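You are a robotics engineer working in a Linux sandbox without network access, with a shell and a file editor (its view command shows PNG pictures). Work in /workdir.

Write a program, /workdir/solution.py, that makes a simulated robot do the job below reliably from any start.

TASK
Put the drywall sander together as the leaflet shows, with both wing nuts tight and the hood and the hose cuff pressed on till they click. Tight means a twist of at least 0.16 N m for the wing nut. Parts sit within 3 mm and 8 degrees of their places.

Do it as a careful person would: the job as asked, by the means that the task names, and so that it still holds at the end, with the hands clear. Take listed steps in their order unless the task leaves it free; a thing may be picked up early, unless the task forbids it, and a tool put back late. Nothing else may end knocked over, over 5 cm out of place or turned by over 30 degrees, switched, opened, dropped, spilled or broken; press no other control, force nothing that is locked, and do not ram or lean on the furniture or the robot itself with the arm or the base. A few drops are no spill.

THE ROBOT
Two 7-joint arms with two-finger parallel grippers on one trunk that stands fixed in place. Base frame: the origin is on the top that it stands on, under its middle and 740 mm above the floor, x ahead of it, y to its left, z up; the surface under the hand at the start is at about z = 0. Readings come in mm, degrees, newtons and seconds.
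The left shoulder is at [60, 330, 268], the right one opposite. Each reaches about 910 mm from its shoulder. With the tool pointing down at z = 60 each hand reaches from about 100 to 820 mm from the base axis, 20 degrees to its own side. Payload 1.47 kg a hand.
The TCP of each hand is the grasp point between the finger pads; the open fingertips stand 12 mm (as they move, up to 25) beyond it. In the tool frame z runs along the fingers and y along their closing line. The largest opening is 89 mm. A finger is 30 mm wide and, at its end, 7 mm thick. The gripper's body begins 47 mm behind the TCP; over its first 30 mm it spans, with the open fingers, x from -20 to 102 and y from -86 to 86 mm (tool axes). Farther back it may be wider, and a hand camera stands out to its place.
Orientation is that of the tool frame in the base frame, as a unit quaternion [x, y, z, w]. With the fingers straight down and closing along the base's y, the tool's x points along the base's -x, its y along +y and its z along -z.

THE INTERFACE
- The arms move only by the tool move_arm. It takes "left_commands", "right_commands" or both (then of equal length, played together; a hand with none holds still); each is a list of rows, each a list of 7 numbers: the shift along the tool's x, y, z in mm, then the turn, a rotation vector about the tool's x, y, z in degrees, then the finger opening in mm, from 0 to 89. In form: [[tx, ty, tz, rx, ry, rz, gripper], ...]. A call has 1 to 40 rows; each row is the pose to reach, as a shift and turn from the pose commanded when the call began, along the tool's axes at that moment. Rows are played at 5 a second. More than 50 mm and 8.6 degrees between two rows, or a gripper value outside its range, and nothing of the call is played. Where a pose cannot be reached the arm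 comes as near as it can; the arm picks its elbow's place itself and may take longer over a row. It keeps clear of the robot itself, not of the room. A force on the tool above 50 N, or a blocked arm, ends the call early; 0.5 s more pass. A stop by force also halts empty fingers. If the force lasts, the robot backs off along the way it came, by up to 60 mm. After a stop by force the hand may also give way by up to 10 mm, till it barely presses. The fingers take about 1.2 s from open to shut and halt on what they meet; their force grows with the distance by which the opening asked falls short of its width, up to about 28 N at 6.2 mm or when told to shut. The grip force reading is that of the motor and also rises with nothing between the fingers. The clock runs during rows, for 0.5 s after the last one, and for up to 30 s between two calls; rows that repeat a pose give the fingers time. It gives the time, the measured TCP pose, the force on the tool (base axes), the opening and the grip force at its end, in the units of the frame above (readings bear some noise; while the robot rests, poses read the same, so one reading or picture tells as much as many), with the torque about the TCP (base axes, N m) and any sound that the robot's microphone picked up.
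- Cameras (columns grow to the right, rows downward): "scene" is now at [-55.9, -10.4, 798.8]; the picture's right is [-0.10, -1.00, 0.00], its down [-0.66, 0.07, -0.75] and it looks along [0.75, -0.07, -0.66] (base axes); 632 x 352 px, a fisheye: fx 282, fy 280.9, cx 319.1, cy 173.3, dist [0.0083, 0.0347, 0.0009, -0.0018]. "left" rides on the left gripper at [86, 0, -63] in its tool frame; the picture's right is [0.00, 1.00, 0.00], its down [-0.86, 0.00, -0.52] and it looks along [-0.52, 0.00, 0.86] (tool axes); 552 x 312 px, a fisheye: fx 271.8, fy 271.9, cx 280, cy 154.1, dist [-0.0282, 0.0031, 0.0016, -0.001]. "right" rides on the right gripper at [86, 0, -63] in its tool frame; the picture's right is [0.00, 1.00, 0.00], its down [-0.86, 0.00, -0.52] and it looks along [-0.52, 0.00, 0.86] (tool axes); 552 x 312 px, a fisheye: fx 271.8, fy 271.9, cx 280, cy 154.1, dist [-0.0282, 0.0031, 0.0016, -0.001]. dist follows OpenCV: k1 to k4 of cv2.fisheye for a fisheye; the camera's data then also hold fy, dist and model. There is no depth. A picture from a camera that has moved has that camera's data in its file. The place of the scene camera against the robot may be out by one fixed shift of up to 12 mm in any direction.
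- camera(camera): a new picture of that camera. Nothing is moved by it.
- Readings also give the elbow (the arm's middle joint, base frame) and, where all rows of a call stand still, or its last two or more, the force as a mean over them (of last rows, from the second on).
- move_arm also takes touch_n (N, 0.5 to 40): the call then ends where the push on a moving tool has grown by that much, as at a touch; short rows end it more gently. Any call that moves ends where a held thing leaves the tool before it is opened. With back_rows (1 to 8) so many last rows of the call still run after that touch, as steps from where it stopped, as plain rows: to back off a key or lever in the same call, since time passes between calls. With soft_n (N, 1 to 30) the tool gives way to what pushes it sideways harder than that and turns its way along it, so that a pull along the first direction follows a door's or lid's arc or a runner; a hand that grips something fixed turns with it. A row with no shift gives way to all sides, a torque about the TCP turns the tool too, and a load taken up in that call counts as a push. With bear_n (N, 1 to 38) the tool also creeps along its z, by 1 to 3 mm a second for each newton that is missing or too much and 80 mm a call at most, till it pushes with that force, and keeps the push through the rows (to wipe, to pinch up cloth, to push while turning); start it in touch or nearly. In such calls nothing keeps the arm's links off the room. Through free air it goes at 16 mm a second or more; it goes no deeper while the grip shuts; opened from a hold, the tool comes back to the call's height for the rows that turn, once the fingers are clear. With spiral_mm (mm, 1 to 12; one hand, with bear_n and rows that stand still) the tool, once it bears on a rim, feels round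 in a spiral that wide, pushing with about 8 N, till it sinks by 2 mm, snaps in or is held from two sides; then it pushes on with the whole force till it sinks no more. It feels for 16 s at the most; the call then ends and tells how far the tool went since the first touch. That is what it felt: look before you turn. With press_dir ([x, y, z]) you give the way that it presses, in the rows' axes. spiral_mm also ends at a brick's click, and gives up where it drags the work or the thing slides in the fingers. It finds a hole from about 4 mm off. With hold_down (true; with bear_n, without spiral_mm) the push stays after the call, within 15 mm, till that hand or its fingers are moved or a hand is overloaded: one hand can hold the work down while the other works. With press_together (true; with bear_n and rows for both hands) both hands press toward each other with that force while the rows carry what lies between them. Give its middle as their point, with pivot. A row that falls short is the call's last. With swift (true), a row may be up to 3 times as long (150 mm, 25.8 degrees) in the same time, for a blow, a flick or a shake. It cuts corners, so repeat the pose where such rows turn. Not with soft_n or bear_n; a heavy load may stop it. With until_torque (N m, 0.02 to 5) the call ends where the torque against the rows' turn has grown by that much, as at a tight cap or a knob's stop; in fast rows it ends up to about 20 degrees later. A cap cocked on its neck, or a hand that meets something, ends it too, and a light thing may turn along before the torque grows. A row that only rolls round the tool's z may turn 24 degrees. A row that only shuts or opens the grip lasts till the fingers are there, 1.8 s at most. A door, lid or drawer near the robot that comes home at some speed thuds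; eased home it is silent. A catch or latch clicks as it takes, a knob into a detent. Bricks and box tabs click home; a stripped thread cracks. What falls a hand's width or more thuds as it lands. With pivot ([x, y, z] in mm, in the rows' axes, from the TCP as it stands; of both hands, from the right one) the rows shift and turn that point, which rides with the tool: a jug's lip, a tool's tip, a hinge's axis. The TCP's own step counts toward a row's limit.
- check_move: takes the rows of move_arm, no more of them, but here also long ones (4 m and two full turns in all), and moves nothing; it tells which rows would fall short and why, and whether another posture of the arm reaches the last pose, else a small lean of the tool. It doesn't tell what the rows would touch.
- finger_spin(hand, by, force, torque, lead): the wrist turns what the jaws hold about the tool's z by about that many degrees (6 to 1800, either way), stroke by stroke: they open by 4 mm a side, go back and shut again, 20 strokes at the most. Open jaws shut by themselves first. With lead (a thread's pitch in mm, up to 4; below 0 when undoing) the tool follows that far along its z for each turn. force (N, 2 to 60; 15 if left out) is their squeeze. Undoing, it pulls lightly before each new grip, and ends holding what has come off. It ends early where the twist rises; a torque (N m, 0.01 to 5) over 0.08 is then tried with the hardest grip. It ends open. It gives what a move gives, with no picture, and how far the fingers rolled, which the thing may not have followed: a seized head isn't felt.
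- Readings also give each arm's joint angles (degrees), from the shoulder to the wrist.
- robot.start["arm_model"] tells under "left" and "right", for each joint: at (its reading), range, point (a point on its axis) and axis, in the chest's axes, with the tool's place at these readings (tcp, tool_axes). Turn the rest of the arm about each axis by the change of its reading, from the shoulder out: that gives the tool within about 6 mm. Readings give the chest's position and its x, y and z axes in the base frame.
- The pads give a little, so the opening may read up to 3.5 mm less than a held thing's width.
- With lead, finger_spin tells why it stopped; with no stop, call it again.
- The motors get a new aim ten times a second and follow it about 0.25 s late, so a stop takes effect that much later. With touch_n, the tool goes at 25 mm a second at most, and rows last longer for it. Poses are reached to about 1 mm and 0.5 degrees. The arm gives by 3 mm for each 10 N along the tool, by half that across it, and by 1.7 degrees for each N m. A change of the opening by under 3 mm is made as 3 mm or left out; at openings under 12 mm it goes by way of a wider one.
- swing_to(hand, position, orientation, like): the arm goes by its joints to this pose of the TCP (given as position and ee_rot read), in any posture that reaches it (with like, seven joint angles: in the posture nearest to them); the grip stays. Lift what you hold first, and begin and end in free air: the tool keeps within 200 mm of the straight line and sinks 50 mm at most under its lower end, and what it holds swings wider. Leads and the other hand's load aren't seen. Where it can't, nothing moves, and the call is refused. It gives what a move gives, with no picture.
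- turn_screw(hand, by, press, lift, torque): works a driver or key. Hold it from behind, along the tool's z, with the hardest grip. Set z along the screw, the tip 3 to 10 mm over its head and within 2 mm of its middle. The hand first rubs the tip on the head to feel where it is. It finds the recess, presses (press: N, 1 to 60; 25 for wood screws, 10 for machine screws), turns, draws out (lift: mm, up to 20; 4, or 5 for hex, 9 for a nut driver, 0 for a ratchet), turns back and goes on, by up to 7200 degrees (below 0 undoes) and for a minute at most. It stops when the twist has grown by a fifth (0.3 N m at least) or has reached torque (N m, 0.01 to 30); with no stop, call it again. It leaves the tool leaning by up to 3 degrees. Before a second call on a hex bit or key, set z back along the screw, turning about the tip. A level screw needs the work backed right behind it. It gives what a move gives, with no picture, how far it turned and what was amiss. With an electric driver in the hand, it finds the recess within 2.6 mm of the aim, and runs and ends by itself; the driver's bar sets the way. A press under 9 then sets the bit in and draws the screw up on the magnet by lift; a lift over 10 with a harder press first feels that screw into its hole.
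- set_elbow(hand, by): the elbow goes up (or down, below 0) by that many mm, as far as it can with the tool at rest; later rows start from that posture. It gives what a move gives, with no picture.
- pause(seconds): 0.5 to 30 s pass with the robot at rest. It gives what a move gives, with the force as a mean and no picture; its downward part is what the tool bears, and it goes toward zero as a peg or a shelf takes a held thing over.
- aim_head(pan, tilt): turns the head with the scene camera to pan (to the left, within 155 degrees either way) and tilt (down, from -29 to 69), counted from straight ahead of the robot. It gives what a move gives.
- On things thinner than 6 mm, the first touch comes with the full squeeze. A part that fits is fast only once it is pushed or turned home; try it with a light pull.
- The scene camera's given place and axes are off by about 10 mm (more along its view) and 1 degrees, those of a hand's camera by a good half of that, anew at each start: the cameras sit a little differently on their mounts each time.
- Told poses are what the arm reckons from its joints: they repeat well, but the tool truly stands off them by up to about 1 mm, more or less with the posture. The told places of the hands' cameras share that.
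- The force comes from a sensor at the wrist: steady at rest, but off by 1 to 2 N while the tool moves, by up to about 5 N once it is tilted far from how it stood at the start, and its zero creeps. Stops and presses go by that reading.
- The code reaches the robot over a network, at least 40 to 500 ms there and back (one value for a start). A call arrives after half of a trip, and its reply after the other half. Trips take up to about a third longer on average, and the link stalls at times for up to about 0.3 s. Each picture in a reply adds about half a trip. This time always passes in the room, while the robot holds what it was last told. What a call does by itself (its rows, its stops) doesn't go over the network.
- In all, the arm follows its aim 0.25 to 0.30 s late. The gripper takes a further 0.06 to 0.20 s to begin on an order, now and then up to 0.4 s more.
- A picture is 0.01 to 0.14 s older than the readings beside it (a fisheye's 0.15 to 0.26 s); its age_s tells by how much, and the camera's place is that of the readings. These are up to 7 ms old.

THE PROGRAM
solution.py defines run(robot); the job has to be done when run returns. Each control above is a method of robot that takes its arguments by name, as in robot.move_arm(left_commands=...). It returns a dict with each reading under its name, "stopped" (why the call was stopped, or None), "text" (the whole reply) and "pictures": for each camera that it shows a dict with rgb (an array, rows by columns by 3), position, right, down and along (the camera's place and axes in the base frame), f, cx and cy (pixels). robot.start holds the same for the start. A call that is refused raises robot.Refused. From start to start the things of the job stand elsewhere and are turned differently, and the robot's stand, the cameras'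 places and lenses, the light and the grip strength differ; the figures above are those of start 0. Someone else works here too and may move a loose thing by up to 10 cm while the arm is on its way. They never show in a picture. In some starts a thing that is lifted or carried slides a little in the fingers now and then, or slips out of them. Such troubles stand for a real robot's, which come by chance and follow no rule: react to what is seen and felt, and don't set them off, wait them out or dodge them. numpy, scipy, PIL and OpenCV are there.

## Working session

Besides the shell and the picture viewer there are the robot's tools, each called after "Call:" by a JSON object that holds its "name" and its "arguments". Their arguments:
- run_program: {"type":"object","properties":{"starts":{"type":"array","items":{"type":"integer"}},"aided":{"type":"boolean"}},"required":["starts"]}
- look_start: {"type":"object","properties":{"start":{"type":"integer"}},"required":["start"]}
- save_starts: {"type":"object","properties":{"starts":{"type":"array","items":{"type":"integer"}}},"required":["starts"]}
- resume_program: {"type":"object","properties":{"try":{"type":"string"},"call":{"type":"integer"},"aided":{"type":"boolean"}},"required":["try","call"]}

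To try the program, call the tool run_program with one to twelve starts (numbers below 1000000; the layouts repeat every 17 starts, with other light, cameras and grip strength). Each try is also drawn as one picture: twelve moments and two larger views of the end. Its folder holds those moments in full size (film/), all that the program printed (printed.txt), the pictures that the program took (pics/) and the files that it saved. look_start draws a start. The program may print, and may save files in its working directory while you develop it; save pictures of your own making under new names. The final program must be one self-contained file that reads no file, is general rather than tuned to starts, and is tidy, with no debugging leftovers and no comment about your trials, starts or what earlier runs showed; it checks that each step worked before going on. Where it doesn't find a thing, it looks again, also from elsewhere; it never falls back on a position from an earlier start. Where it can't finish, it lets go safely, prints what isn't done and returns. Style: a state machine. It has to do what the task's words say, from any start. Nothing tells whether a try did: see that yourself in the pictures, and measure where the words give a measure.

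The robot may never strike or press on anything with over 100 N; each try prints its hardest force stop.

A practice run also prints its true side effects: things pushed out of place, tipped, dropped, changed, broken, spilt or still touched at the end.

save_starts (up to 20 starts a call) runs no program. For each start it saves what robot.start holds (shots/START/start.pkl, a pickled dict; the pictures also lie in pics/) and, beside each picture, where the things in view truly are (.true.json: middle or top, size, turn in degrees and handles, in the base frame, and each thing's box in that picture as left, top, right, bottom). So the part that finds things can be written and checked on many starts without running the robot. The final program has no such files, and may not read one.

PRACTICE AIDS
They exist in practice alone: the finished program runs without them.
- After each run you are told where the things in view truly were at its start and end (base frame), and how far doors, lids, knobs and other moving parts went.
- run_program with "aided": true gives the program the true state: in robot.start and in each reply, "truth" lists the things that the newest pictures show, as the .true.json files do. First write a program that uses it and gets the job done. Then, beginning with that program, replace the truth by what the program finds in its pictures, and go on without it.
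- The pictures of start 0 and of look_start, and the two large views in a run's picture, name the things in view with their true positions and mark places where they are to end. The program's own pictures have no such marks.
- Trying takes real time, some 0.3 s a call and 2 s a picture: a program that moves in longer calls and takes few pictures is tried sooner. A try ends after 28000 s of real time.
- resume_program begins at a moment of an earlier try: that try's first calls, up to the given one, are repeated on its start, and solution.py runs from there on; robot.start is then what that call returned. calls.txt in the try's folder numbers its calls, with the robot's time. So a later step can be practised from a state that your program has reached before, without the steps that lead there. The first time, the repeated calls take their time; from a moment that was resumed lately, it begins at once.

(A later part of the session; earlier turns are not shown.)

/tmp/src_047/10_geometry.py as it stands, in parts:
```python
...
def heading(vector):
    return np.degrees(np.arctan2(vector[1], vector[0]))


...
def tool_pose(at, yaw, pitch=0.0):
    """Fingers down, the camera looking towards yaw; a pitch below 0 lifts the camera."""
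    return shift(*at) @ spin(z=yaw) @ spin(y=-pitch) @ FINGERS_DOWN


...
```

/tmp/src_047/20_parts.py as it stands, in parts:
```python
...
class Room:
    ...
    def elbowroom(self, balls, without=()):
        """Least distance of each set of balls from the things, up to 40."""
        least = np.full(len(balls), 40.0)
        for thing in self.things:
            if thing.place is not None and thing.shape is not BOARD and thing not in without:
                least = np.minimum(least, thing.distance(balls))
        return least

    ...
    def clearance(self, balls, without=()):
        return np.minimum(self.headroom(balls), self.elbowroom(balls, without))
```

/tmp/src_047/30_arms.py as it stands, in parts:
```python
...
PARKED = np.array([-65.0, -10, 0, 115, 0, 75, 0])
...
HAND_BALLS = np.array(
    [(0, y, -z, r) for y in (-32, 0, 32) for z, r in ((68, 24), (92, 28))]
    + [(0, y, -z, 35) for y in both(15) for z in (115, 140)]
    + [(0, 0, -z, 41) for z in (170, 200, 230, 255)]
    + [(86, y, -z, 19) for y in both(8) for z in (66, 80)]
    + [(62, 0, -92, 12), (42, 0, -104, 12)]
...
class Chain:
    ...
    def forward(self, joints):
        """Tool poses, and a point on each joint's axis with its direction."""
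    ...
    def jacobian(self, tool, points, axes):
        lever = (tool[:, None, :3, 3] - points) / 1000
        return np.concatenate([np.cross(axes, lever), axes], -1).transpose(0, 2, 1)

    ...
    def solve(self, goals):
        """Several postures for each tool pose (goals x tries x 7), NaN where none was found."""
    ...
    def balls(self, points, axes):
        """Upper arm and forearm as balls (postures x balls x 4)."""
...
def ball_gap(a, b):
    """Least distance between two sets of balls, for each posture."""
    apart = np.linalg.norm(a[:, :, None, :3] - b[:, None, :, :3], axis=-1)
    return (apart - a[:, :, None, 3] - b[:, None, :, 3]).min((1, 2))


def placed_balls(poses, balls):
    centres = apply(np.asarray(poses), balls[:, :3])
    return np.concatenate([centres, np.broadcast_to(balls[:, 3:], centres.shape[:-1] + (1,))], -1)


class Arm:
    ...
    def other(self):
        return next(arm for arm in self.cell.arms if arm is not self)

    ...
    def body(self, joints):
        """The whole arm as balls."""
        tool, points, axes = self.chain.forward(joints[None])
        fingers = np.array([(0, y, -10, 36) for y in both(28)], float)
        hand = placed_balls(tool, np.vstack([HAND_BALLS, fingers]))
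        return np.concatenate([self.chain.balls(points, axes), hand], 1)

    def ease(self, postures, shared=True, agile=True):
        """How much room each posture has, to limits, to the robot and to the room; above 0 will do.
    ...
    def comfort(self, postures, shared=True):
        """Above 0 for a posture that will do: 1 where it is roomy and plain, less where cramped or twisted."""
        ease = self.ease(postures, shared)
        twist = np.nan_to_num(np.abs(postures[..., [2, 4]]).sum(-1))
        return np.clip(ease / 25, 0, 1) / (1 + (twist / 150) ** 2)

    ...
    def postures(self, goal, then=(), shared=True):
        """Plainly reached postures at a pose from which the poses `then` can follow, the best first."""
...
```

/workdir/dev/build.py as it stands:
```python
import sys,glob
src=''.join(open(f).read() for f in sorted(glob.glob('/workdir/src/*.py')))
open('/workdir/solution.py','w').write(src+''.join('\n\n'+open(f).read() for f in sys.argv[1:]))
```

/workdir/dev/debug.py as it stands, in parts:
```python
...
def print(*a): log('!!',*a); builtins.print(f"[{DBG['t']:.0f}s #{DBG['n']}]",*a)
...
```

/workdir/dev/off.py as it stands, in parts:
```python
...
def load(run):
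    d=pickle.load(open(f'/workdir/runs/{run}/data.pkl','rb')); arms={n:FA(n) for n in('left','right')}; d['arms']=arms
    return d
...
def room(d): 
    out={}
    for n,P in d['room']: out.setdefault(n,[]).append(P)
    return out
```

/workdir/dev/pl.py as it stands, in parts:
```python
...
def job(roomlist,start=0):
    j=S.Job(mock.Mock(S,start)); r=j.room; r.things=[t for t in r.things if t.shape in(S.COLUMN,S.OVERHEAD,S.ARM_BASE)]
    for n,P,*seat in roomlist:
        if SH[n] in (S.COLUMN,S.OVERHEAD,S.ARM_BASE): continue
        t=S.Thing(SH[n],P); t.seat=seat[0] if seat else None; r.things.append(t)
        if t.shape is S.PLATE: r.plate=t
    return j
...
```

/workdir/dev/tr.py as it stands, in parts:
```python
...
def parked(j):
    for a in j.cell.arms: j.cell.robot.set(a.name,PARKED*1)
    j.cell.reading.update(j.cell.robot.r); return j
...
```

```bash
cd /workdir; grep -v "lower\|weigh" runs/047_start8/log.txt | head -90 | cut -c1-230
```

```text
[65s c5 #52] mount left [-1.6  1.9  5. ] [-0.24, 0.09, -0.73] 9
[93s c7 #70] mount right [-7.4 10.4  1.9] [-0.39, -0.55, 0.21] 9
[93s c15 #70] surveyed; missing [] boards 2
[123s c30 #76] plate r plate [232.5  84.5  17. ] yaw 14.0 tilt 0 err [-0.5  1.5 -0. ] true yaw -166.0 tilt 0 match 0.74
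[123s c30 #76]   sliding plate plate [232.5  84.5  17. ] yaw 14.0 tilt 0 err [-0.5  1.5 -0. ] true yaw -166.0 tilt 0 to [232.7 123.1   0. ] -6.078868305548165 right
[125s c30 #77]     grip 74 -> 73.9 z 208.0 207.9 F [ 0.1 -0.1  0. ]
[133s c30 #80]        [232.1  85.1  37.3] [0.3 0.2 0.1] None
[133s c30 #80]     feel [232.1  85.1  37.3] - goal [232.5  84.5  37.1] F [0.3 0.2 0.1]
[135s c30 #81]     grip 46 -> 53.9 z 37.3 37.7 F [ 0.4 -0.5  0.2]
[139s c30 #82]        [232.9 123.6  37.5] [ 0.7 -0.1  0.3] None
[140s c30 #83]     grip 74 -> 73.7 z 37.5 37.2 F [ 0.  -0.1  0.2]
[142s c30 #84]   slid plate plate [232.8 123.6  17. ] yaw -6.1 tilt 0 err [0.8 0.6 0. ] true yaw 174.0 tilt 0
[143s c30 #86]    check: (row 5: the arm would meet the other arm; short by 15.0 mm and 4.0 degrees; no clear posture reaches the last pose from here; it does with the tool tu
[143s c30 #87]    check: (row 7: the arm would meet the other arm; short by 5.0 mm and 3.0 degrees; no clear posture reaches the last pose from here; it does with the tool tur
[143s c31 #88]    check: (row 11: the arm would meet the other arm; short by 7.0 mm and 2.0 degrees; no clear posture reaches the last pose from here; it does with the tool tu
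[143s c31 #89]    check: (row 12: the arm would meet the other arm; short by 26.0 mm and 0.0 degrees; no clear posture reaches the last pose from here; it does with the tool t
[147s c31 #93]    check: (row 12: the arm would meet the other arm; short by 26.0 mm and 0.0 degrees; no clear posture reaches the last pose from here; it does with the tool t
[147s c31 #94]    check: (row 5: the arm would meet the other arm; short by 9.0 mm and 3.0 degrees; no clear posture reaches the last pose from here; it does with the tool tur
[147s c31 #95]    check: (row 7: the arm would meet the other arm; short by 5.0 mm and 3.0 degrees; no clear posture reaches the last pose from here; it does with the tool tur
[147s c31 #96]    check: (row 11: the arm would meet the other arm; short by 7.0 mm and 2.0 degrees; no clear posture reaches the last pose from here; it does with the tool tu
[147s c31 #97]    check: (row 11: the arm would meet the other arm; short by 26.0 mm and 0.0 degrees; no clear posture reaches the last pose from here; it does with the tool t
[147s c32 #98]    check: (row 15: the arm would meet the other arm; short by 26.0 mm and 0.0 degrees; no clear posture reaches the last pose from here; it does with the tool t
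[147s c32 #99]    check: (row 28: the arm would meet the other arm; short by 6.0 mm and 5.0 degrees; no clear posture reaches the last pose from here; it does with the tool tu
[147s c32 #100]    check: (row 16: the arm would meet the other arm; short by 26.0 mm and 0.0 degrees; no clear posture reaches the last pose from here; it does with the tool t
[147s c33 #100]    blocked: no clear way for the right arm [ 64.   11.3   5.2 122.4  -1.   46.5  75.9] [195.3 142.  203.9] [-10.9 -22.3   0. ] 154
[158s c33 #109] plate r plate [232.6 124.7  17. ] yaw -5.8 tilt 0 err [0.6 1.7 0. ] true yaw 174.0 tilt 0 match 0.83
[158s c33 #109] plan r seats 3 w 26/42 lean 0 tool [ 0.   0.  27.4] room 2.5 0s
[165s c34 #115] measured r clamp bar [ 298.4 -174.7   11. ] yaw 96.1 tilt 0 err [0.4 1.3 0. ] true yaw -84.0 tilt 0 match 0.98
[165s c34 #115] plan r seats 3 w 26/42 lean 0 tool [ 0.   0.  27.4] room 2.5 0s
[165s c34 #115] PICK
[179s c34 #127] plate r plate [232.7 125.   17. ] yaw -5.9 tilt 0 err [ 0.7  2.  -0. ] true yaw 174.0 tilt 0 match 0.60
[181s c34 #128]     grip 42 -> 41.5 z 208.7 208.7 F [-0.1  0.   0. ]
[189s c34 #132]   confirm 0.98 [-0.1  0.1 -0.1]
[193s c34 #133]     feel [ 298.4 -174.5   33.8] - goal [ 298.4 -174.7   33.4] F [0.1 0.1 0. ]
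[194s c34 #134]     grip 16 -> 26.1 z 33.8 33.9 F [-0.2  0.   0.5]
[196s c34 #135]   take width 26.1
[196s c34 #135] FIT
[206s c35 #140]   ledge -0.2
[212s c35 #143]   inserted, depth 18.5
[216s c35 #145] plan r seats 1 w 26/42 lean 0 tool [ 0.   0.  27.4] room 2.5 0s
[234s c36 #162] SEEK [ 305.9 -244.1   11.1] ['hose cuff [ 307.1 -300.9   25.8] yaw -73.6 tilt 94 err [ 0.1  2.1 -0.2] true yaw 18.0 tilt 94']
[234s c36 #162] measured r clamp bar [ 305.9 -244.1   11.1] yaw 96.2 tilt 0 err [-0.1  0.9  0.1] true yaw -84.0 tilt 0 match 0.98
[234s c38 #162] plan r places 4 w 26/42 lean 6 tool [  0.  -26.7  26.6] [225. -50.   0.] tilt 0 room 2.5 2s
[234s c38 #162] PICK
[238s c38 #163]     grip 42 -> 42.3 z 230.9 230.8 F [-0.1 -0.3  0. ]
[243s c38 #166]   confirm 0.98 [-0.2 -0.3 -0.1]
[248s c38 #167]     feel [ 332.6 -241.2   31. ] touch goal [ 332.5 -241.3   25.4] F [-0.3 -0.1  0.9]
[250s c38 #169]     grip 16 -> 16.5 z 32.2 32.5 F [0.2 0.7 0.9]
[252s c38 #170]     grip 42 -> 42.3 z 32.5 32.5 F [ 0.1  0.2 -0.2]
[252s c38 #170]   take width 42.3
[252s c38 #170] !! pick: the fingers did not close rightly on the clamp bar
[252s c38 #170] RECOVER
[254s c40 #171] plan r places 4 w 26/42 lean 0 tool [  0.  -27.   25.1] [300. -25.   0.] tilt 0 room 2.5 2s
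[257s c40 #172]    blocked: the right arm has no posture for that pose [ 22.8 -22.7  -5.7 156.7  -1.4  51.7  12.7] [ 250.4 -249.8  110.6] [  1.8 -17.9   0. ] -174
[257s c40 #172]    blocked: the right arm has no posture for that pose [ 22.8 -22.7  -5.7 156.7  -1.4  51.7  12.7] [ 251.8 -230.5  110.6] [ -4.4 -17.5   0. ] 166
[257s c40 #172]    blocked: the right arm has no posture for that pose [ 22.8 -22.7  -5.7 156.7  -1.4  51.7  12.7] [ 259.7 -212.8  110.6] [-10.1 -14.9   0. ] 146
[257s c40 #172]    blocked: the right arm has no posture for that pose [ 22.8 -22.7  -5.7 156.7  -1.4  51.7  12.7] [ 267.  -284.2  110.6] [ 12.9 -12.5   0. ] -134
[273s c41 #188] SEEK [ 305.9 -244.1   11.1] ['clamp bar [ 288.  -173.7   11. ] yaw 94.1 tilt 0 err [-0.   1.3 -0. ] true yaw -86.0 tilt 0']
[273s c41 #188]    blocked: the right arm has no posture for that pose [ 64.9 -68.4 -19.3 167.4 -49.4  73.8  82. ] [ 233.8 -160.1  110.5] [ -4.4 -17.5   0. ] 166
[279s c42 #194] measured r clamp bar [ 287.8 -173.5   11.1] yaw 94.0 tilt 0 err [-0.2  1.5  0.1] true yaw -86.0 tilt 0 match 0.98
[279s c42 #194] plan r seats 1 w 26/42 lean 0 tool [ 0.   0.  27.4] room 2.5 0s
[279s c42 #194] PICK
[293s c42 #207] plate r plate [232.8 124.7  17. ] yaw -5.8 tilt 0 err [ 0.8  1.7 -0. ] true yaw 174.0 tilt 0 match 0.75
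[295s c42 #208]     grip 42 -> 42.3 z 208.1 208.1 F [ 0.2  0.  -0.2]
[299s c42 #211]   confirm 0.99 [ 0.5  0.2 -0.1]
[303s c42 #212]     feel [ 288.5 -173.9   33.5] - goal [ 287.8 -173.5   33.4] F [ 0.3  0.2 -0.2]
[305s c42 #213]     grip 16 -> 26.1 z 33.5 33.6 F [0.1 0.1 1. ]
[306s c42 #214]   take width 26.1
[306s c42 #214] FIT
[306s c42 #214]    blocked: the right arm has no posture for that pose [  85.5  -36.2  -58.5  163.8  -44.2   46.5 -117.6] [113.4 136.4 106.5] [0. 0. 0.] -96
[306s c42 #214] !! fit: no clear way for the clamp bar
[306s c42 #214] RECOVER
[323s c44 #224] plan r seats 1 w 26/42 lean 0 tool [ 0.   0.  27.4] room 2.5 0s
[334s c44 #235] measured r clamp bar [300.2 -23.3   5.1] yaw 80.0 tilt 0 err [0.2 1.7 0.1] true yaw -100.0 tilt 0 match 0.96
[334s c44 #235] plan r seats 1 w 26/42 lean 0 tool [ 0.   0.  27.4] room 2.5 0s
[334s c44 #235] PICK
[340s c45 #241] plate r plate [232.5 124.9  17. ] yaw -5.8 tilt 0 err [0.5 1.9 0. ] true yaw 174.0 tilt 0 match 0.89
[342s c45 #242]     grip 42 -> 41.5 z 208.6 208.6 F [ 0.3  0.3 -0.6]
[345s c45 #245]   confirm 0.99 [ 0.2  0.7 -0. ]
[349s c45 #246]     feel [300.5 -23.2  27.9] - goal [300.2 -23.2  27.4] F [-0.2  0.3 -0.2]
[351s c45 #247]     grip 16 -> 26.1 z 27.9 27.9 F [-0.1  0.3 -0.5]
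[352s c45 #248]   take width 26.1
[352s c45 #248] FIT
[352s c45 #248]    blocked: the right arm has no posture for that pose [  50.6    1.1    1.4  144.8   -0.2   34.4 -118.1] [113.1 136.9 106.8] [0. 0. 0.] -96
[352s c45 #248] !! fit: no clear way for the clamp bar
[352s c45 #248] RECOVER
[404s c58 #289] surveyed; missing [] boards 2
[404s c58 #289] plan r seats 1 w 26/42 lean 0 tool [ 0.   0.  27.4] room 2.5 0s
[432s c59 #302] measured r clamp bar [300.6 -23.3   5. ] yaw 79.7 tilt 0 err [0.6 1.7 0. ] true yaw -100.0 tilt 0 match 0.99
[432s c59 #302] plan r seats 1 w 26/42 lean 0 tool [ 0.   0.  27.4] room 2.5 0s
```

```bash
cd /workdir; grep -v "lower\|weigh" runs/047_start25/log.txt | grep -i "check\|block\|plan\|!!" | head -50 | cut -c1-230
```

```text
[164s c34 #95] plan r seats 3 w 26/42 lean 0 tool [ 0.   0.  27.4] room 2.5 0s
[179s c34 #102] plan r seats 3 w 26/42 lean 0 tool [ 0.   0.  27.4] room 2.5 0s
[184s c34 #106]    check: (row 8: the arm would meet the other arm; short by 8.0 mm and 1.0 degrees; no clear posture reaches the last pose from here; it does with the tool tur
[184s c34 #107]    check: (row 8: the arm would meet the other arm; short by 7.0 mm and 1.0 degrees; no clear posture reaches the last pose from here; it does with the tool tur
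[184s c35 #108]    check: (row 8: the arm would meet the other arm; short by 7.0 mm and 1.0 degrees; no clear posture reaches the last pose from here; it does with the tool tur
[184s c35 #109]    check: (row 13: the arm would meet the other arm; short by 7.0 mm and 2.0 degrees; no clear posture reaches the last pose from here; it does with the tool tu
[184s c35 #110]    check: (row 13: the arm would meet the other arm; short by 7.0 mm and 2.0 degrees; no clear posture reaches the last pose from here; it does with the tool tu
[184s c35 #111]    check: (row 13: the arm would meet the other arm; short by 24.0 mm and 0.0 degrees; no clear posture reaches the last pose from here; it does with the tool t
[184s c35 #112]    check: (row 18: the arm would meet the other arm; short by 24.0 mm and 0.0 degrees; no clear posture reaches the last pose from here; it does with the tool t
[184s c35 #113]    check: (row 18: the arm would meet the other arm; short by 24.0 mm and 0.0 degrees; no clear posture reaches the last pose from here; it does with the tool t
[184s c35 #114]    check: (row 28: the arm would meet the other arm; short by 6.0 mm and 3.0 degrees; no clear posture reaches the last pose from here; it does with the tool tu
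[184s c35 #115]    check: (row 28: the arm would meet the other arm; short by 6.0 mm and 3.0 degrees; no clear posture reaches the last pose from here; it does with the tool tu
[184s c36 #116]    check: (row 26: the arm would meet the other arm; short by 6.0 mm and 5.0 degrees; no clear posture reaches the last pose from here; it does with the tool tu
[184s c36 #117]    check: (row 26: the arm would meet the other arm; short by 6.0 mm and 5.0 degrees; no clear posture reaches the last pose from here; it does with the tool tu
[184s c36 #118]    check: (row 33: the arm would meet the other arm; short by 24.0 mm and 0.0 degrees; no clear posture reaches the last pose from here; it does with the tool t
[184s c36 #119]    check: (row 33: the arm would meet the other arm; short by 24.0 mm and 0.0 degrees; no clear posture reaches the last pose from here; it does with the tool t
[184s c36 #119]    blocked: no clear way for the right arm [ 29.3 -28.5  19.6 159.7   6.3  46.8  85.9] [193.8 141.  203.9] [-10.9 -22.4   0. ] 154
[251s c38 #150] plan r seats 1 w 26/42 lean 0 tool [ 0.   0.  27.4] room 2.5 0s
[266s c41 #163] plan r places 4 w 26/37 lean 6 tool [ -0.  -24.7  26.6] [225. -50.   0.] tilt 0 room 2.5 2s
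[298s c41 #178]    blocked: the right arm has no posture for that pose [ 54.2  -2.3   4.  147.7   1.9  40.3   6.9] [189.9 -92.2 104.5] [ 13.8 -11.6   0. ] -130
[298s c41 #178]    blocked: the right arm has no posture for that pose [ 54.2  -2.3   4.  147.7   1.9  40.3   6.9] [ 206.7 -101.9  104.5] [16.9 -6.2  0. ] -110
[304s c41 #184] plan r seats 1 w 26/42 lean 0 tool [ 0.   0.  27.4] room 2.5 0s
[325s c42 #197]    blocked: the right arm has no posture for that pose [ 69.8 -10.4 -10.8 157.4  -4.1  33.   12.7] [111.6 135.7 105.9] [0. 0. 0.] -96
[325s c42 #197] !! fit: no clear way for the clamp bar
[339s c43 #204] plan r seats 1 w 26/42 lean 0 tool [ 0.   0.  27.4] room 2.5 0s
[347s c44 #211] plan r seats 1 w 26/42 lean 0 tool [ 0.   0.  27.4] room 2.5 0s
[373s c44 #228] !! pick: the fingers did not close rightly on the clamp bar
[375s c45 #229] plan r seats 1 w 26/42 lean 0 tool [ 0.   0.  27.4] room 2.5 0s
[389s c46 #242]    blocked: the right arm has no posture for that pose [ 96.5 -53.9 -34.5 162.  -54.2  46.1  49.9] [ 151.2 -110.1  104.5] [16.9 -6.3  0. ] -110
[389s c46 #242]    blocked: the right arm has no posture for that pose [ 96.5 -53.9 -34.5 162.  -54.2  46.1  49.9] [ 170.3 -113.7  104.5] [18.  -0.1  0. ] -90
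[389s c46 #242]    blocked: the right arm has no posture for that pose [ 96.5 -53.9 -34.5 162.  -54.2  46.1  49.9] [ 189.4 -110.4  104.5] [17.  6. -0.] -70
[397s c46 #248] plan r seats 1 w 26/42 lean 0 tool [ 0.   0.  27.4] room 2.5 0s
[427s c47 #266]    blocked: the right arm has no posture for that pose [ 57.  -17.3  12.1 163.5   6.6  33.8 117.7] [111.4 135.1 106.6] [0. 0. 0.] -96
[427s c47 #266] !! fit: no clear way for the clamp bar
[484s c59 #307] plan r seats 1 w 26/42 lean 0 tool [ 0.   0.  27.4] room 2.5 0s
[514s c60 #321] plan r seats 1 w 26/42 lean 0 tool [ 0.   0.  27.4] room 2.5 0s
[540s c61 #339]    blocked: the right arm has no posture for that pose [ 27.1  -2.8  36.6 148.5   2.6  34.1 -68.7] [111.6 134.7 106.7] [0. 0. 0.] -96
[540s c61 #339] !! fit: no clear way for the clamp bar
[560s c62 #349] plan r seats 1 w 26/42 lean 0 tool [ 0.   0.  27.4] room 2.5 0s
[568s c63 #356] plan r seats 1 w 26/42 lean 0 tool [ 0.   0.  27.4] room 2.5 0s
[594s c63 #374]    blocked: the right arm has no posture for that pose [102.5  -2.9 -39.4 148.8  -3.6  33.5 -63.3] [111.6 135.5 106.7] [0. 0. 0.] -96
[594s c63 #374] !! fit: no clear way for the clamp bar
[612s c65 #381] plan r seats 1 w 26/42 lean 0 tool [ 0.   0.  27.4] room 2.5 0s
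[620s c65 #388] plan r seats 1 w 26/42 lean 0 tool [ 0.   0.  27.4] room 2.5 0s
[642s c66 #404]    blocked: the right arm has no posture for that pose [114.9  -3.6 -51.9 148.8  -5.5  33.6 -62.3] [111.6 134.5 106.8] [0. 0. 0.] -96
[642s c66 #404] !! fit: no clear way for the clamp bar
[696s c77 #444] plan r seats 1 w 26/42 lean 0 tool [ 0.   0.  27.4] room 2.5 0s
[735s c78 #459] plan r seats 1 w 26/42 lean 0 tool [ 0.   0.  27.4] room 2.5 0s
[778s c79 #479]    blocked: the right arm has no posture for that pose [ 53.2  -2.2  10.7 149.    0.6  33.2 -66.5] [111.5 135.6 105.7] [0. 0. 0.] -96
[778s c79 #479] !! fit: no clear way for the clamp bar
```

```bash
cd /workdir; python3 dev/build.py; cd dev; cat > t27.py <<'E'
from tr import *
def margins(a,joints):
    tool, points, axes = a.chain.forward(joints)
    links, hand = a.chain.balls(points, axes), placed_balls(tool, HAND_BALLS)
    outer = np.concatenate([links[:, -3:], hand], 1)
    m=[np.minimum(joints - a.chain.low, a.chain.high - joints).min(1) - 4, ball_gap(outer, links[:, :5]) - 5, a.cell.room.clearance(links[:, 3:]) - 12,(np.linalg.svd(a.chain.jacobian(tool, points, axes), compute_uv=False)[:, -1]-.035)*500, ball_gap(np.concatenate([links, hand], 1), a.other.body(PARKED)) - 10]
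    return np.array(m).T
if __name__=='__main__':
  d=load('047_start8'); p=min(d['plans'],key=lambda p:abs(p['n']-194)); j=parked(job(p['room'])); P=j.planner
  for t in j.room.things:
    if t.place is not None: print(t.shape.name,t.middle,heading(t.place[:3,0]),t.place[:3,3])
  for A in j.cell.arms:
    for yaw in range(-96,264,45):
      for z in (42,106,160):
        T=tool_pose((113,136,z),yaw); q=A.chain.solve(T[None])[0]; q=q[~np.isnan(q[:,0])]
        if not len(q): print(A.name,yaw,z,'none'); continue
        e=A.comfort(q,False)+1e-3*A.ease(q,False); k=e.argmax(); print(A.name[0],yaw,z,q[k].round(),margins(A,q[k:k+1])[0].round(),'%.2f'%e[k],'body %.0f'%j.room.elbowroom(placed_balls([T],HAND_BALLS))[0],A.postures(T,[tool_pose((113,136,42),yaw)],False)[1][:1].round(2).tolist())
E
OMP_NUM_THREADS=1 python3 t27.py
```

```text
column [  0.   0. 450.] 0.0 [0. 0. 0.]
space of the panel lift [997.5 600.  862.5] 0.0 [0. 0. 0.]
arm base [ 32.1 329.9 100. ] 0.0 [ 60.1 329.9   0. ]
arm base [  32.1 -330.1  100. ] 0.0 [  60.1 -330.1    0. ]
plate [232.7 125.   17. ] -5.879177676688644 [232.7 125.    0. ]
hood [321.5 374.5  31.2] 84.59694463965958 [283.6 378.   43.5]
hose cuff [ 307.1 -300.9   25.8] -73.63054095905127 [ 317.5 -329.    27.8]
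clamp bar [ 287.8 -173.5   11.1] 93.95338692200342 [ 287.9 -173.5    6.1]
clamp bar [352.  112.7  19. ] 174.12082232331136 [352.  112.7  14. ]
suction ring [ 359.1 -295.3   12.4] -4.884518859051209 [ 357.6 -293.4    3.7]
dust grid [201.7 339.3  16.6] 92.2033464150363 [201.8 339.3   6.1]
wing nut [ 202.  -211.8   13.6] 165.78409850966392 [ 198.  -202.1   14.1]
wing nut [ 185.2 -280.4   13.7] -144.42706290016181 [ 181.9 -270.5   13.6]
leaflet [533.6  57.6  70.7] -0.6885604984045793 [419.  59.   0.]
board [265.2 340.7   3. ] 92.1909749683568 [265.2 340.7   0. ]
rim [265.2 340.7   6. ] 92.1909749683568 [265.2 340.7   0. ]
board [ 261.7 -247.8    3. ] 96.1238979269616 [ 261.7 -247.8    0. ]
rim [ 261.7 -247.8    6. ] 96.1238979269616 [ 261.7 -247.8    0. ]
left -96 42 none
left -96 106 none
l -96 160 [ 42. -66.  31. 169.  29.  75. 132.] [  8.   3.  28.  43. 310.] 0.11 body 40 []
left -51 42 none
left -51 106 none
l -51 160 [ 107.  -66.  -31.  169.  -29.   75. -130.] [  8.   5.  28.  43. 312.] 0.17 body 40 []
left -6 42 none
left -6 106 none
l -6 160 [  42.  -66.   31.  169.   29.   75. -138.] [  8.  32.  28.  43. 314.] 0.28 body 40 []
left 39 42 none
left 39 106 none
l 39 160 [ 42. -66.  31. 169.  29.  75. -93.] [  8.  32.  28.  43. 298.] 0.28 body 37 []
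left 84 42 none
left 84 106 none
l 84 160 [ 42. -66.  31. 169.  29.  75. -48.] [  8.  32.  28.  43. 274.] 0.28 body 40 []
left 129 42 none
left 129 106 none
l 129 160 [ 42. -66.  31. 169.  29.  75.  -3.] [  8.  32.  28.  43. 291.] 0.28 body 40 []
left 174 42 none
left 174 106 none
l 174 160 [ 42. -66.  31. 169.  29.  75.  42.] [  8.  32.  28.  43. 314.] 0.28 body 40 []
left 219 42 none
left 219 106 none
l 219 160 [ 42. -66.  31. 169.  29.  75.  87.] [  8.  32.  28.  43. 313.] 0.28 body 40 []
r -96 42 [ 32.  29.  52. 127. -36.  40.  25.] [ 50. 192.  28.  49.  60.] 0.77 body 40 [0.75]
r -96 106 [ 23.  21.  63. 126. -26.  47.  18.] [ 51. 189.  20.  33.  31.] 0.62 body 40 [0.6]
r -96 160 [ 43.   6.  41. 123.  -5.  52.   3.] [ 54. 196.   6.  48.   6.] 0.21 body 40 [0.21]
r -51 42 [ 32.  29.  52. 127. -36.  40. -20.] [ 50. 192.  28.  49.  60.] 0.77 body 40 [0.75]
r -51 106 [ 23.  21.  63. 126. -26.  47. -27.] [ 51. 189.  20.  33.  38.] 0.62 body 40 [0.6]
r -51 160 [ 14.  14.  73. 123. -17.  54. -33.] [ 54. 193.  14.  17.  28.] 0.41 body 40 [0.4]
r -6 42 [ 32.  29.  52. 127. -36.  40. -65.] [ 50. 192.  28.  49.  60.] 0.77 body 40 [0.75]
r -6 106 [ 23.  21.  63. 126. -26.  47. -72.] [ 51. 189.  20.  33.  51.] 0.62 body 40 [0.6]
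r -6 160 [ 14.  14.  73. 123. -17.  54. -78.] [ 54. 193.  14.  17.  50.] 0.41 body 40 [0.4]
r 39 42 [  32.   29.   52.  127.  -36.   40. -110.] [ 49. 192.  28.  49.  60.] 0.77 body 12 [0.75]
r 39 106 [  23.   21.   63.  126.  -26.   47. -117.] [ 42. 189.  20.  33.  51.] 0.62 body 19 [0.6]
r 39 160 [  14.   14.   73.  123.  -17.   54. -123.] [ 36. 193.  14.  17.  51.] 0.41 body 37 [0.4]
r 84 42 [  32.   29.   52.  127.  -36.   40. -155.] [  4. 192.  28.  49.  60.] 0.12 body 30 [0.12]
r 84 106 [  23.   21.   63.  126.  -26.   47. -162.] [ -3. 189.  20.  33.  51.] -0.00 body 35 []
r 84 160 [  14.   14.   73.  123.  -17.   54. -168.] [ -9. 193.  14.  17.  50.] -0.01 body 40 []
r 129 42 [ 47.  22.  36. 128. -22.  36. 150.] [  9. 189.  17.  56.  60.] 0.30 body 40 [0.3]
r 129 106 [ 44.  13.  41. 127. -12.  44. 143.] [ 16. 189.  10.  49.  51.] 0.36 body 40 [0.31]
r 129 160 [ 14.  14.  73. 123. -17.  54. 147.] [ 12. 193.  14.  17.  51.] 0.37 body 40 [0.21]
r 174 42 [ 32.  29.  52. 127. -36.  40. 115.] [ 44. 192.  28.  49.  60.] 0.77 body 40 [0.75]
r 174 106 [ 23.  21.  63. 126. -26.  47. 108.] [ 51. 189.  20.  33.  51.] 0.63 body 40 [0.6]
r 174 160 [ 14.  14.  73. 123. -17.  54. 102.] [ 54. 193.  14.  17.  50.] 0.42 body 40 [0.4]
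r 219 42 [ 32.  29.  52. 127. -36.  40.  70.] [ 50. 192.  28.  49.  60.] 0.77 body 40 [0.75]
r 219 106 [ 23.  21.  63. 126. -26.  47.  63.] [ 51. 189.  20.  33.  51.] 0.63 body 40 [0.6]
r 219 160 [ 14.  14.  73. 123. -17.  54.  57.] [ 54. 193.  14.  17.  36.] 0.42 body 40 [0.4]
```

View /workdir/runs/047_start8/film.png

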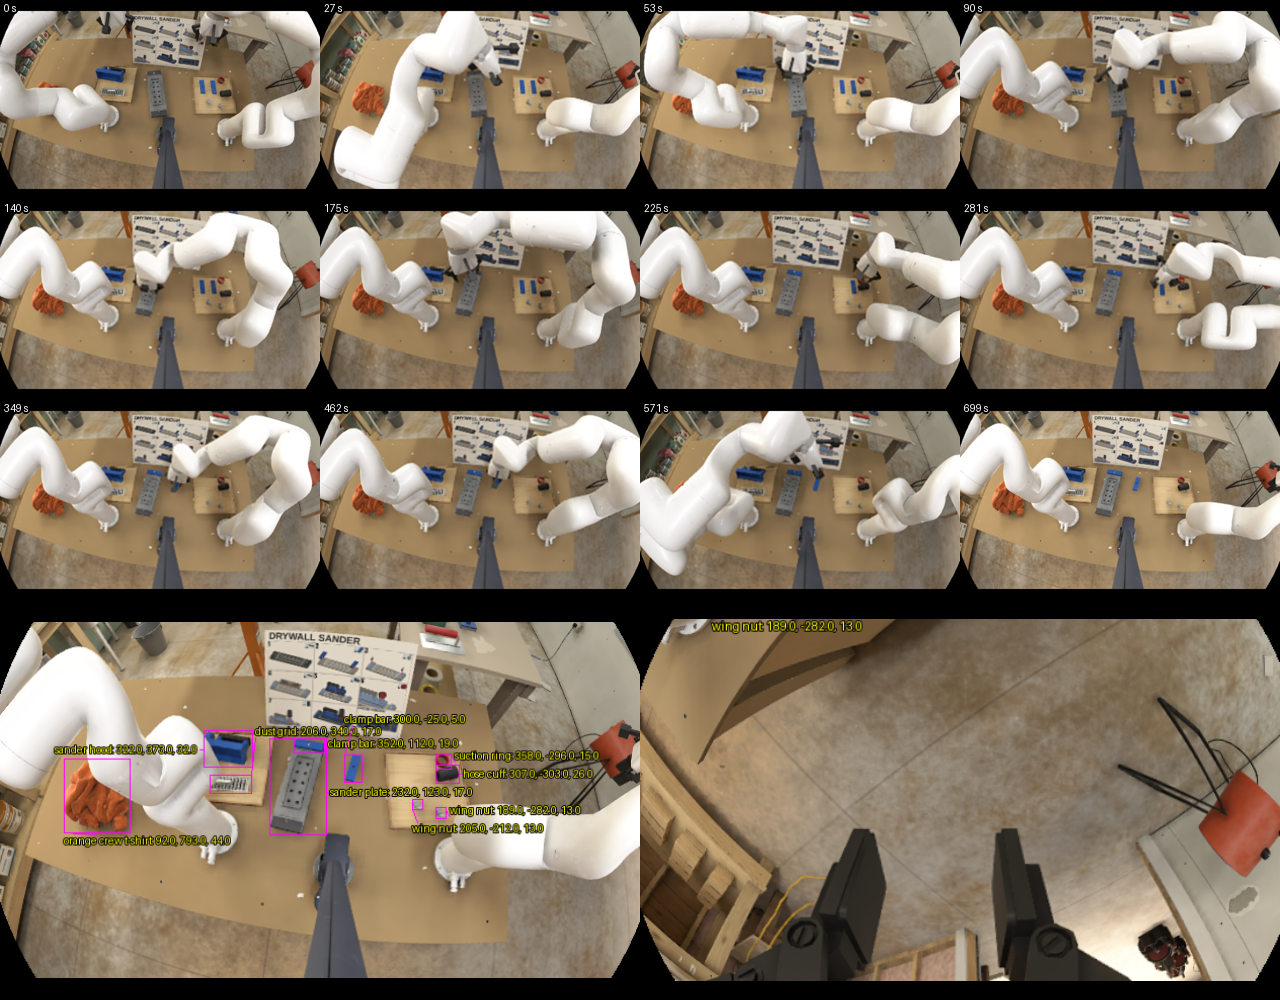

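```bash
cd /workdir/dev; cat > t28.py <<'E'
from tr import *
for r in sorted(glob.glob('/workdir/runs/047*')):
    d=load(r.split('/')[-1]); seen=[]
    j=job([])
    for p in d['plans']:
        for a,q in zip(j.cell.arms,p['joints']):
            if np.linalg.norm(a.chain.forward(q[None])[0][0,:3,3]-a.parking_place)<40:
                s=a.name[0]+str(q[[0,1,2,4]].round().astype(int).tolist())
                if s not in seen: seen.append(s)
    print(r[-8:],*seen)
E
OMP_NUM_THREADS=1 python3 t28.py; cd ..; grep -c "meet the other arm" runs/047*/log.txt; grep -c "robot's body" runs/047*/log.txt; grep -c "blocked" runs/047*/log.txt
```

```text
_start13 l[-71, -10, 6, 1] r[-26, -12, -35, -7] l[-34, -12, -28, -6] r[18, -34, -65, -30] r[18, -33, -65, -30] l[-30, -12, -32, -6] r[4, -21, -58, -19] r[4, -21, -58, -18] r[3, -21, -58, -18] l[-32, -12, -30, -6] r[10, -26, -63, -23] l[3, -22, -58, -19] r[-11, -16, -47, -12]
_start15 l[-61, -10, -4, -1] l[-60, -10, -4, -1] r[-42, -11, -21, -4] l[-35, -11, -27, -6] r[-26, -13, -35, -7] l[12, -28, -63, -24] r[-30, -12, -32, -6] l[-23, -13, -38, -9] r[41, -67, -59, -57] r[40, -67, -59, -57] l[-24, -13, -37, -8]
_start18 l[-59, -10, -5, -1] r[-13, -16, -46, -11] l[-32, -12, -30, -6] r[-18, -14, -42, -10] l[-82, -10, 16, 3] r[-30, -12, -32, -6] l[3, -21, -58, -18] l[2, -21, -58, -18] r[30, -51, -65, -45] r[30, -50, -65, -44] l[7, -23, -60, -20] l[6, -23, -60, -20]
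_start19 l[-61, -10, -3, 0] l[-61, -10, -4, 0] r[-2, -19, -54, -16] l[-72, -10, 7, 1] r[-34, -12, -28, -6] l[-36, -11, -27, -5] r[-24, -13, -37, -8] l[13, -30, -63, -26]
_start20 l[-65, -10, 0, 0] r[-26, -12, -35, -7] l[-25, -13, -36, -8] r[-53, -10, -11, -2] l[17, -34, -65, -30] l[17, -33, -65, -30] r[4, -23, -59, -20] r[4, -23, -58, -20] l[-2, -19, -55, -16] r[-47, -10, -17, -3]
_start24 l[2, -21, -57, -18] l[1, -21, -57, -18] r[22, -39, -66, -35] l[28, -47, -66, -42] r[-27, -12, -34, -7] l[30, -50, -65, -44] l[29, -50, -65, -44] r[27, -48, -65, -42] r[27, -47, -65, -42] l[39, -65, -61, -55] l[38, -64, -61, -55]
_start25 l[-46, -11, -17, -3] r[6, -23, -60, -20] l[-38, -11, -25, -5] r[32, -54, -64, -48] l[-58, -10, -6, -1]
_start27 l[-70, -10, 5, 1] r[13, -29, -63, -26] r[12, -29, -63, -26] l[-48, -10, -16, -3] r[17, -33, -64, -30] r[17, -33, -64, -29] l[13, -30, -63, -27] r[16, -33, -65, -30]
_start30 l[-35, -11, -27, -5] r[-25, -13, -36, -8] l[-34, -12, -28, -6] r[19, -35, -65, -31] l[25, -44, -66, -39] r[-65, -10, 0, 0] l[-36, -12, -27, -5] r[18, -34, -65, -31] r[18, -34, -65, -30] l[-20, -14, -40, -9] r[7, -25, -60, -22]
_start32 l[-56, -10, -9, -2] l[-55, -10, -9, -2] r[-54, -10, -10, -2] l[-33, -12, -29, -6] r[4, -22, -59, -18] l[16, -32, -64, -29] r[14, -30, -64, -27] l[-4, -18, -53, -15] r[-46, -11, -18, -3] l[-20, -14, -40, -9] r[6, -23, -60, -21] r[6, -23, -60, -20] l[-17, -14, -43, -10] r[-1, -19, -56, -16]
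7_start7 l[4, -22, -58, -19] r[27, -46, -65, -41] l[30, -51, -65, -45] r[-33, -12, -29, -6] l[-44, -11, -19, -4] r[18, -35, -65, -32] r[-20, -14, -40, -9] l[16, -32, -64, -29] r[-22, -13, -39, -9] l[2, -20, -58, -18]
7_start8 l[-48, -11, -15, -3] r[-32, -12, -30, -6] l[-43, -11, -20, -4] r[-56, -10, -8, -2] l[-61, -10, -4, -1]
runs/047_start13/log.txt:0
runs/047_start15/log.txt:7
runs/047_start18/log.txt:11
runs/047_start19/log.txt:0
runs/047_start20/log.txt:0
runs/047_start24/log.txt:0
runs/047_start25/log.txt:14
runs/047_start27/log.txt:0
runs/047_start30/log.txt:3
runs/047_start32/log.txt:27
runs/047_start7/log.txt:0
runs/047_start8/log.txt:25
runs/047_start13/log.txt:0
runs/047_start15/log.txt:0
runs/047_start18/log.txt:0
runs/047_start19/log.txt:0
runs/047_start20/log.txt:1
runs/047_start24/log.txt:4
runs/047_start25/log.txt:0
runs/047_start27/log.txt:1
runs/047_start30/log.txt:0
runs/047_start32/log.txt:5
runs/047_start7/log.txt:3
runs/047_start8/log.txt:0
runs/047_start13/log.txt:12
runs/047_start15/log.txt:21
runs/047_start18/log.txt:19
runs/047_start19/log.txt:7
runs/047_start20/log.txt:5
runs/047_start24/log.txt:7
runs/047_start25/log.txt:13
runs/047_start27/log.txt:1
runs/047_start30/log.txt:12
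runs/047_start32/log.txt:28
runs/047_start7/log.txt:16
runs/047_start8/log.txt:14
```

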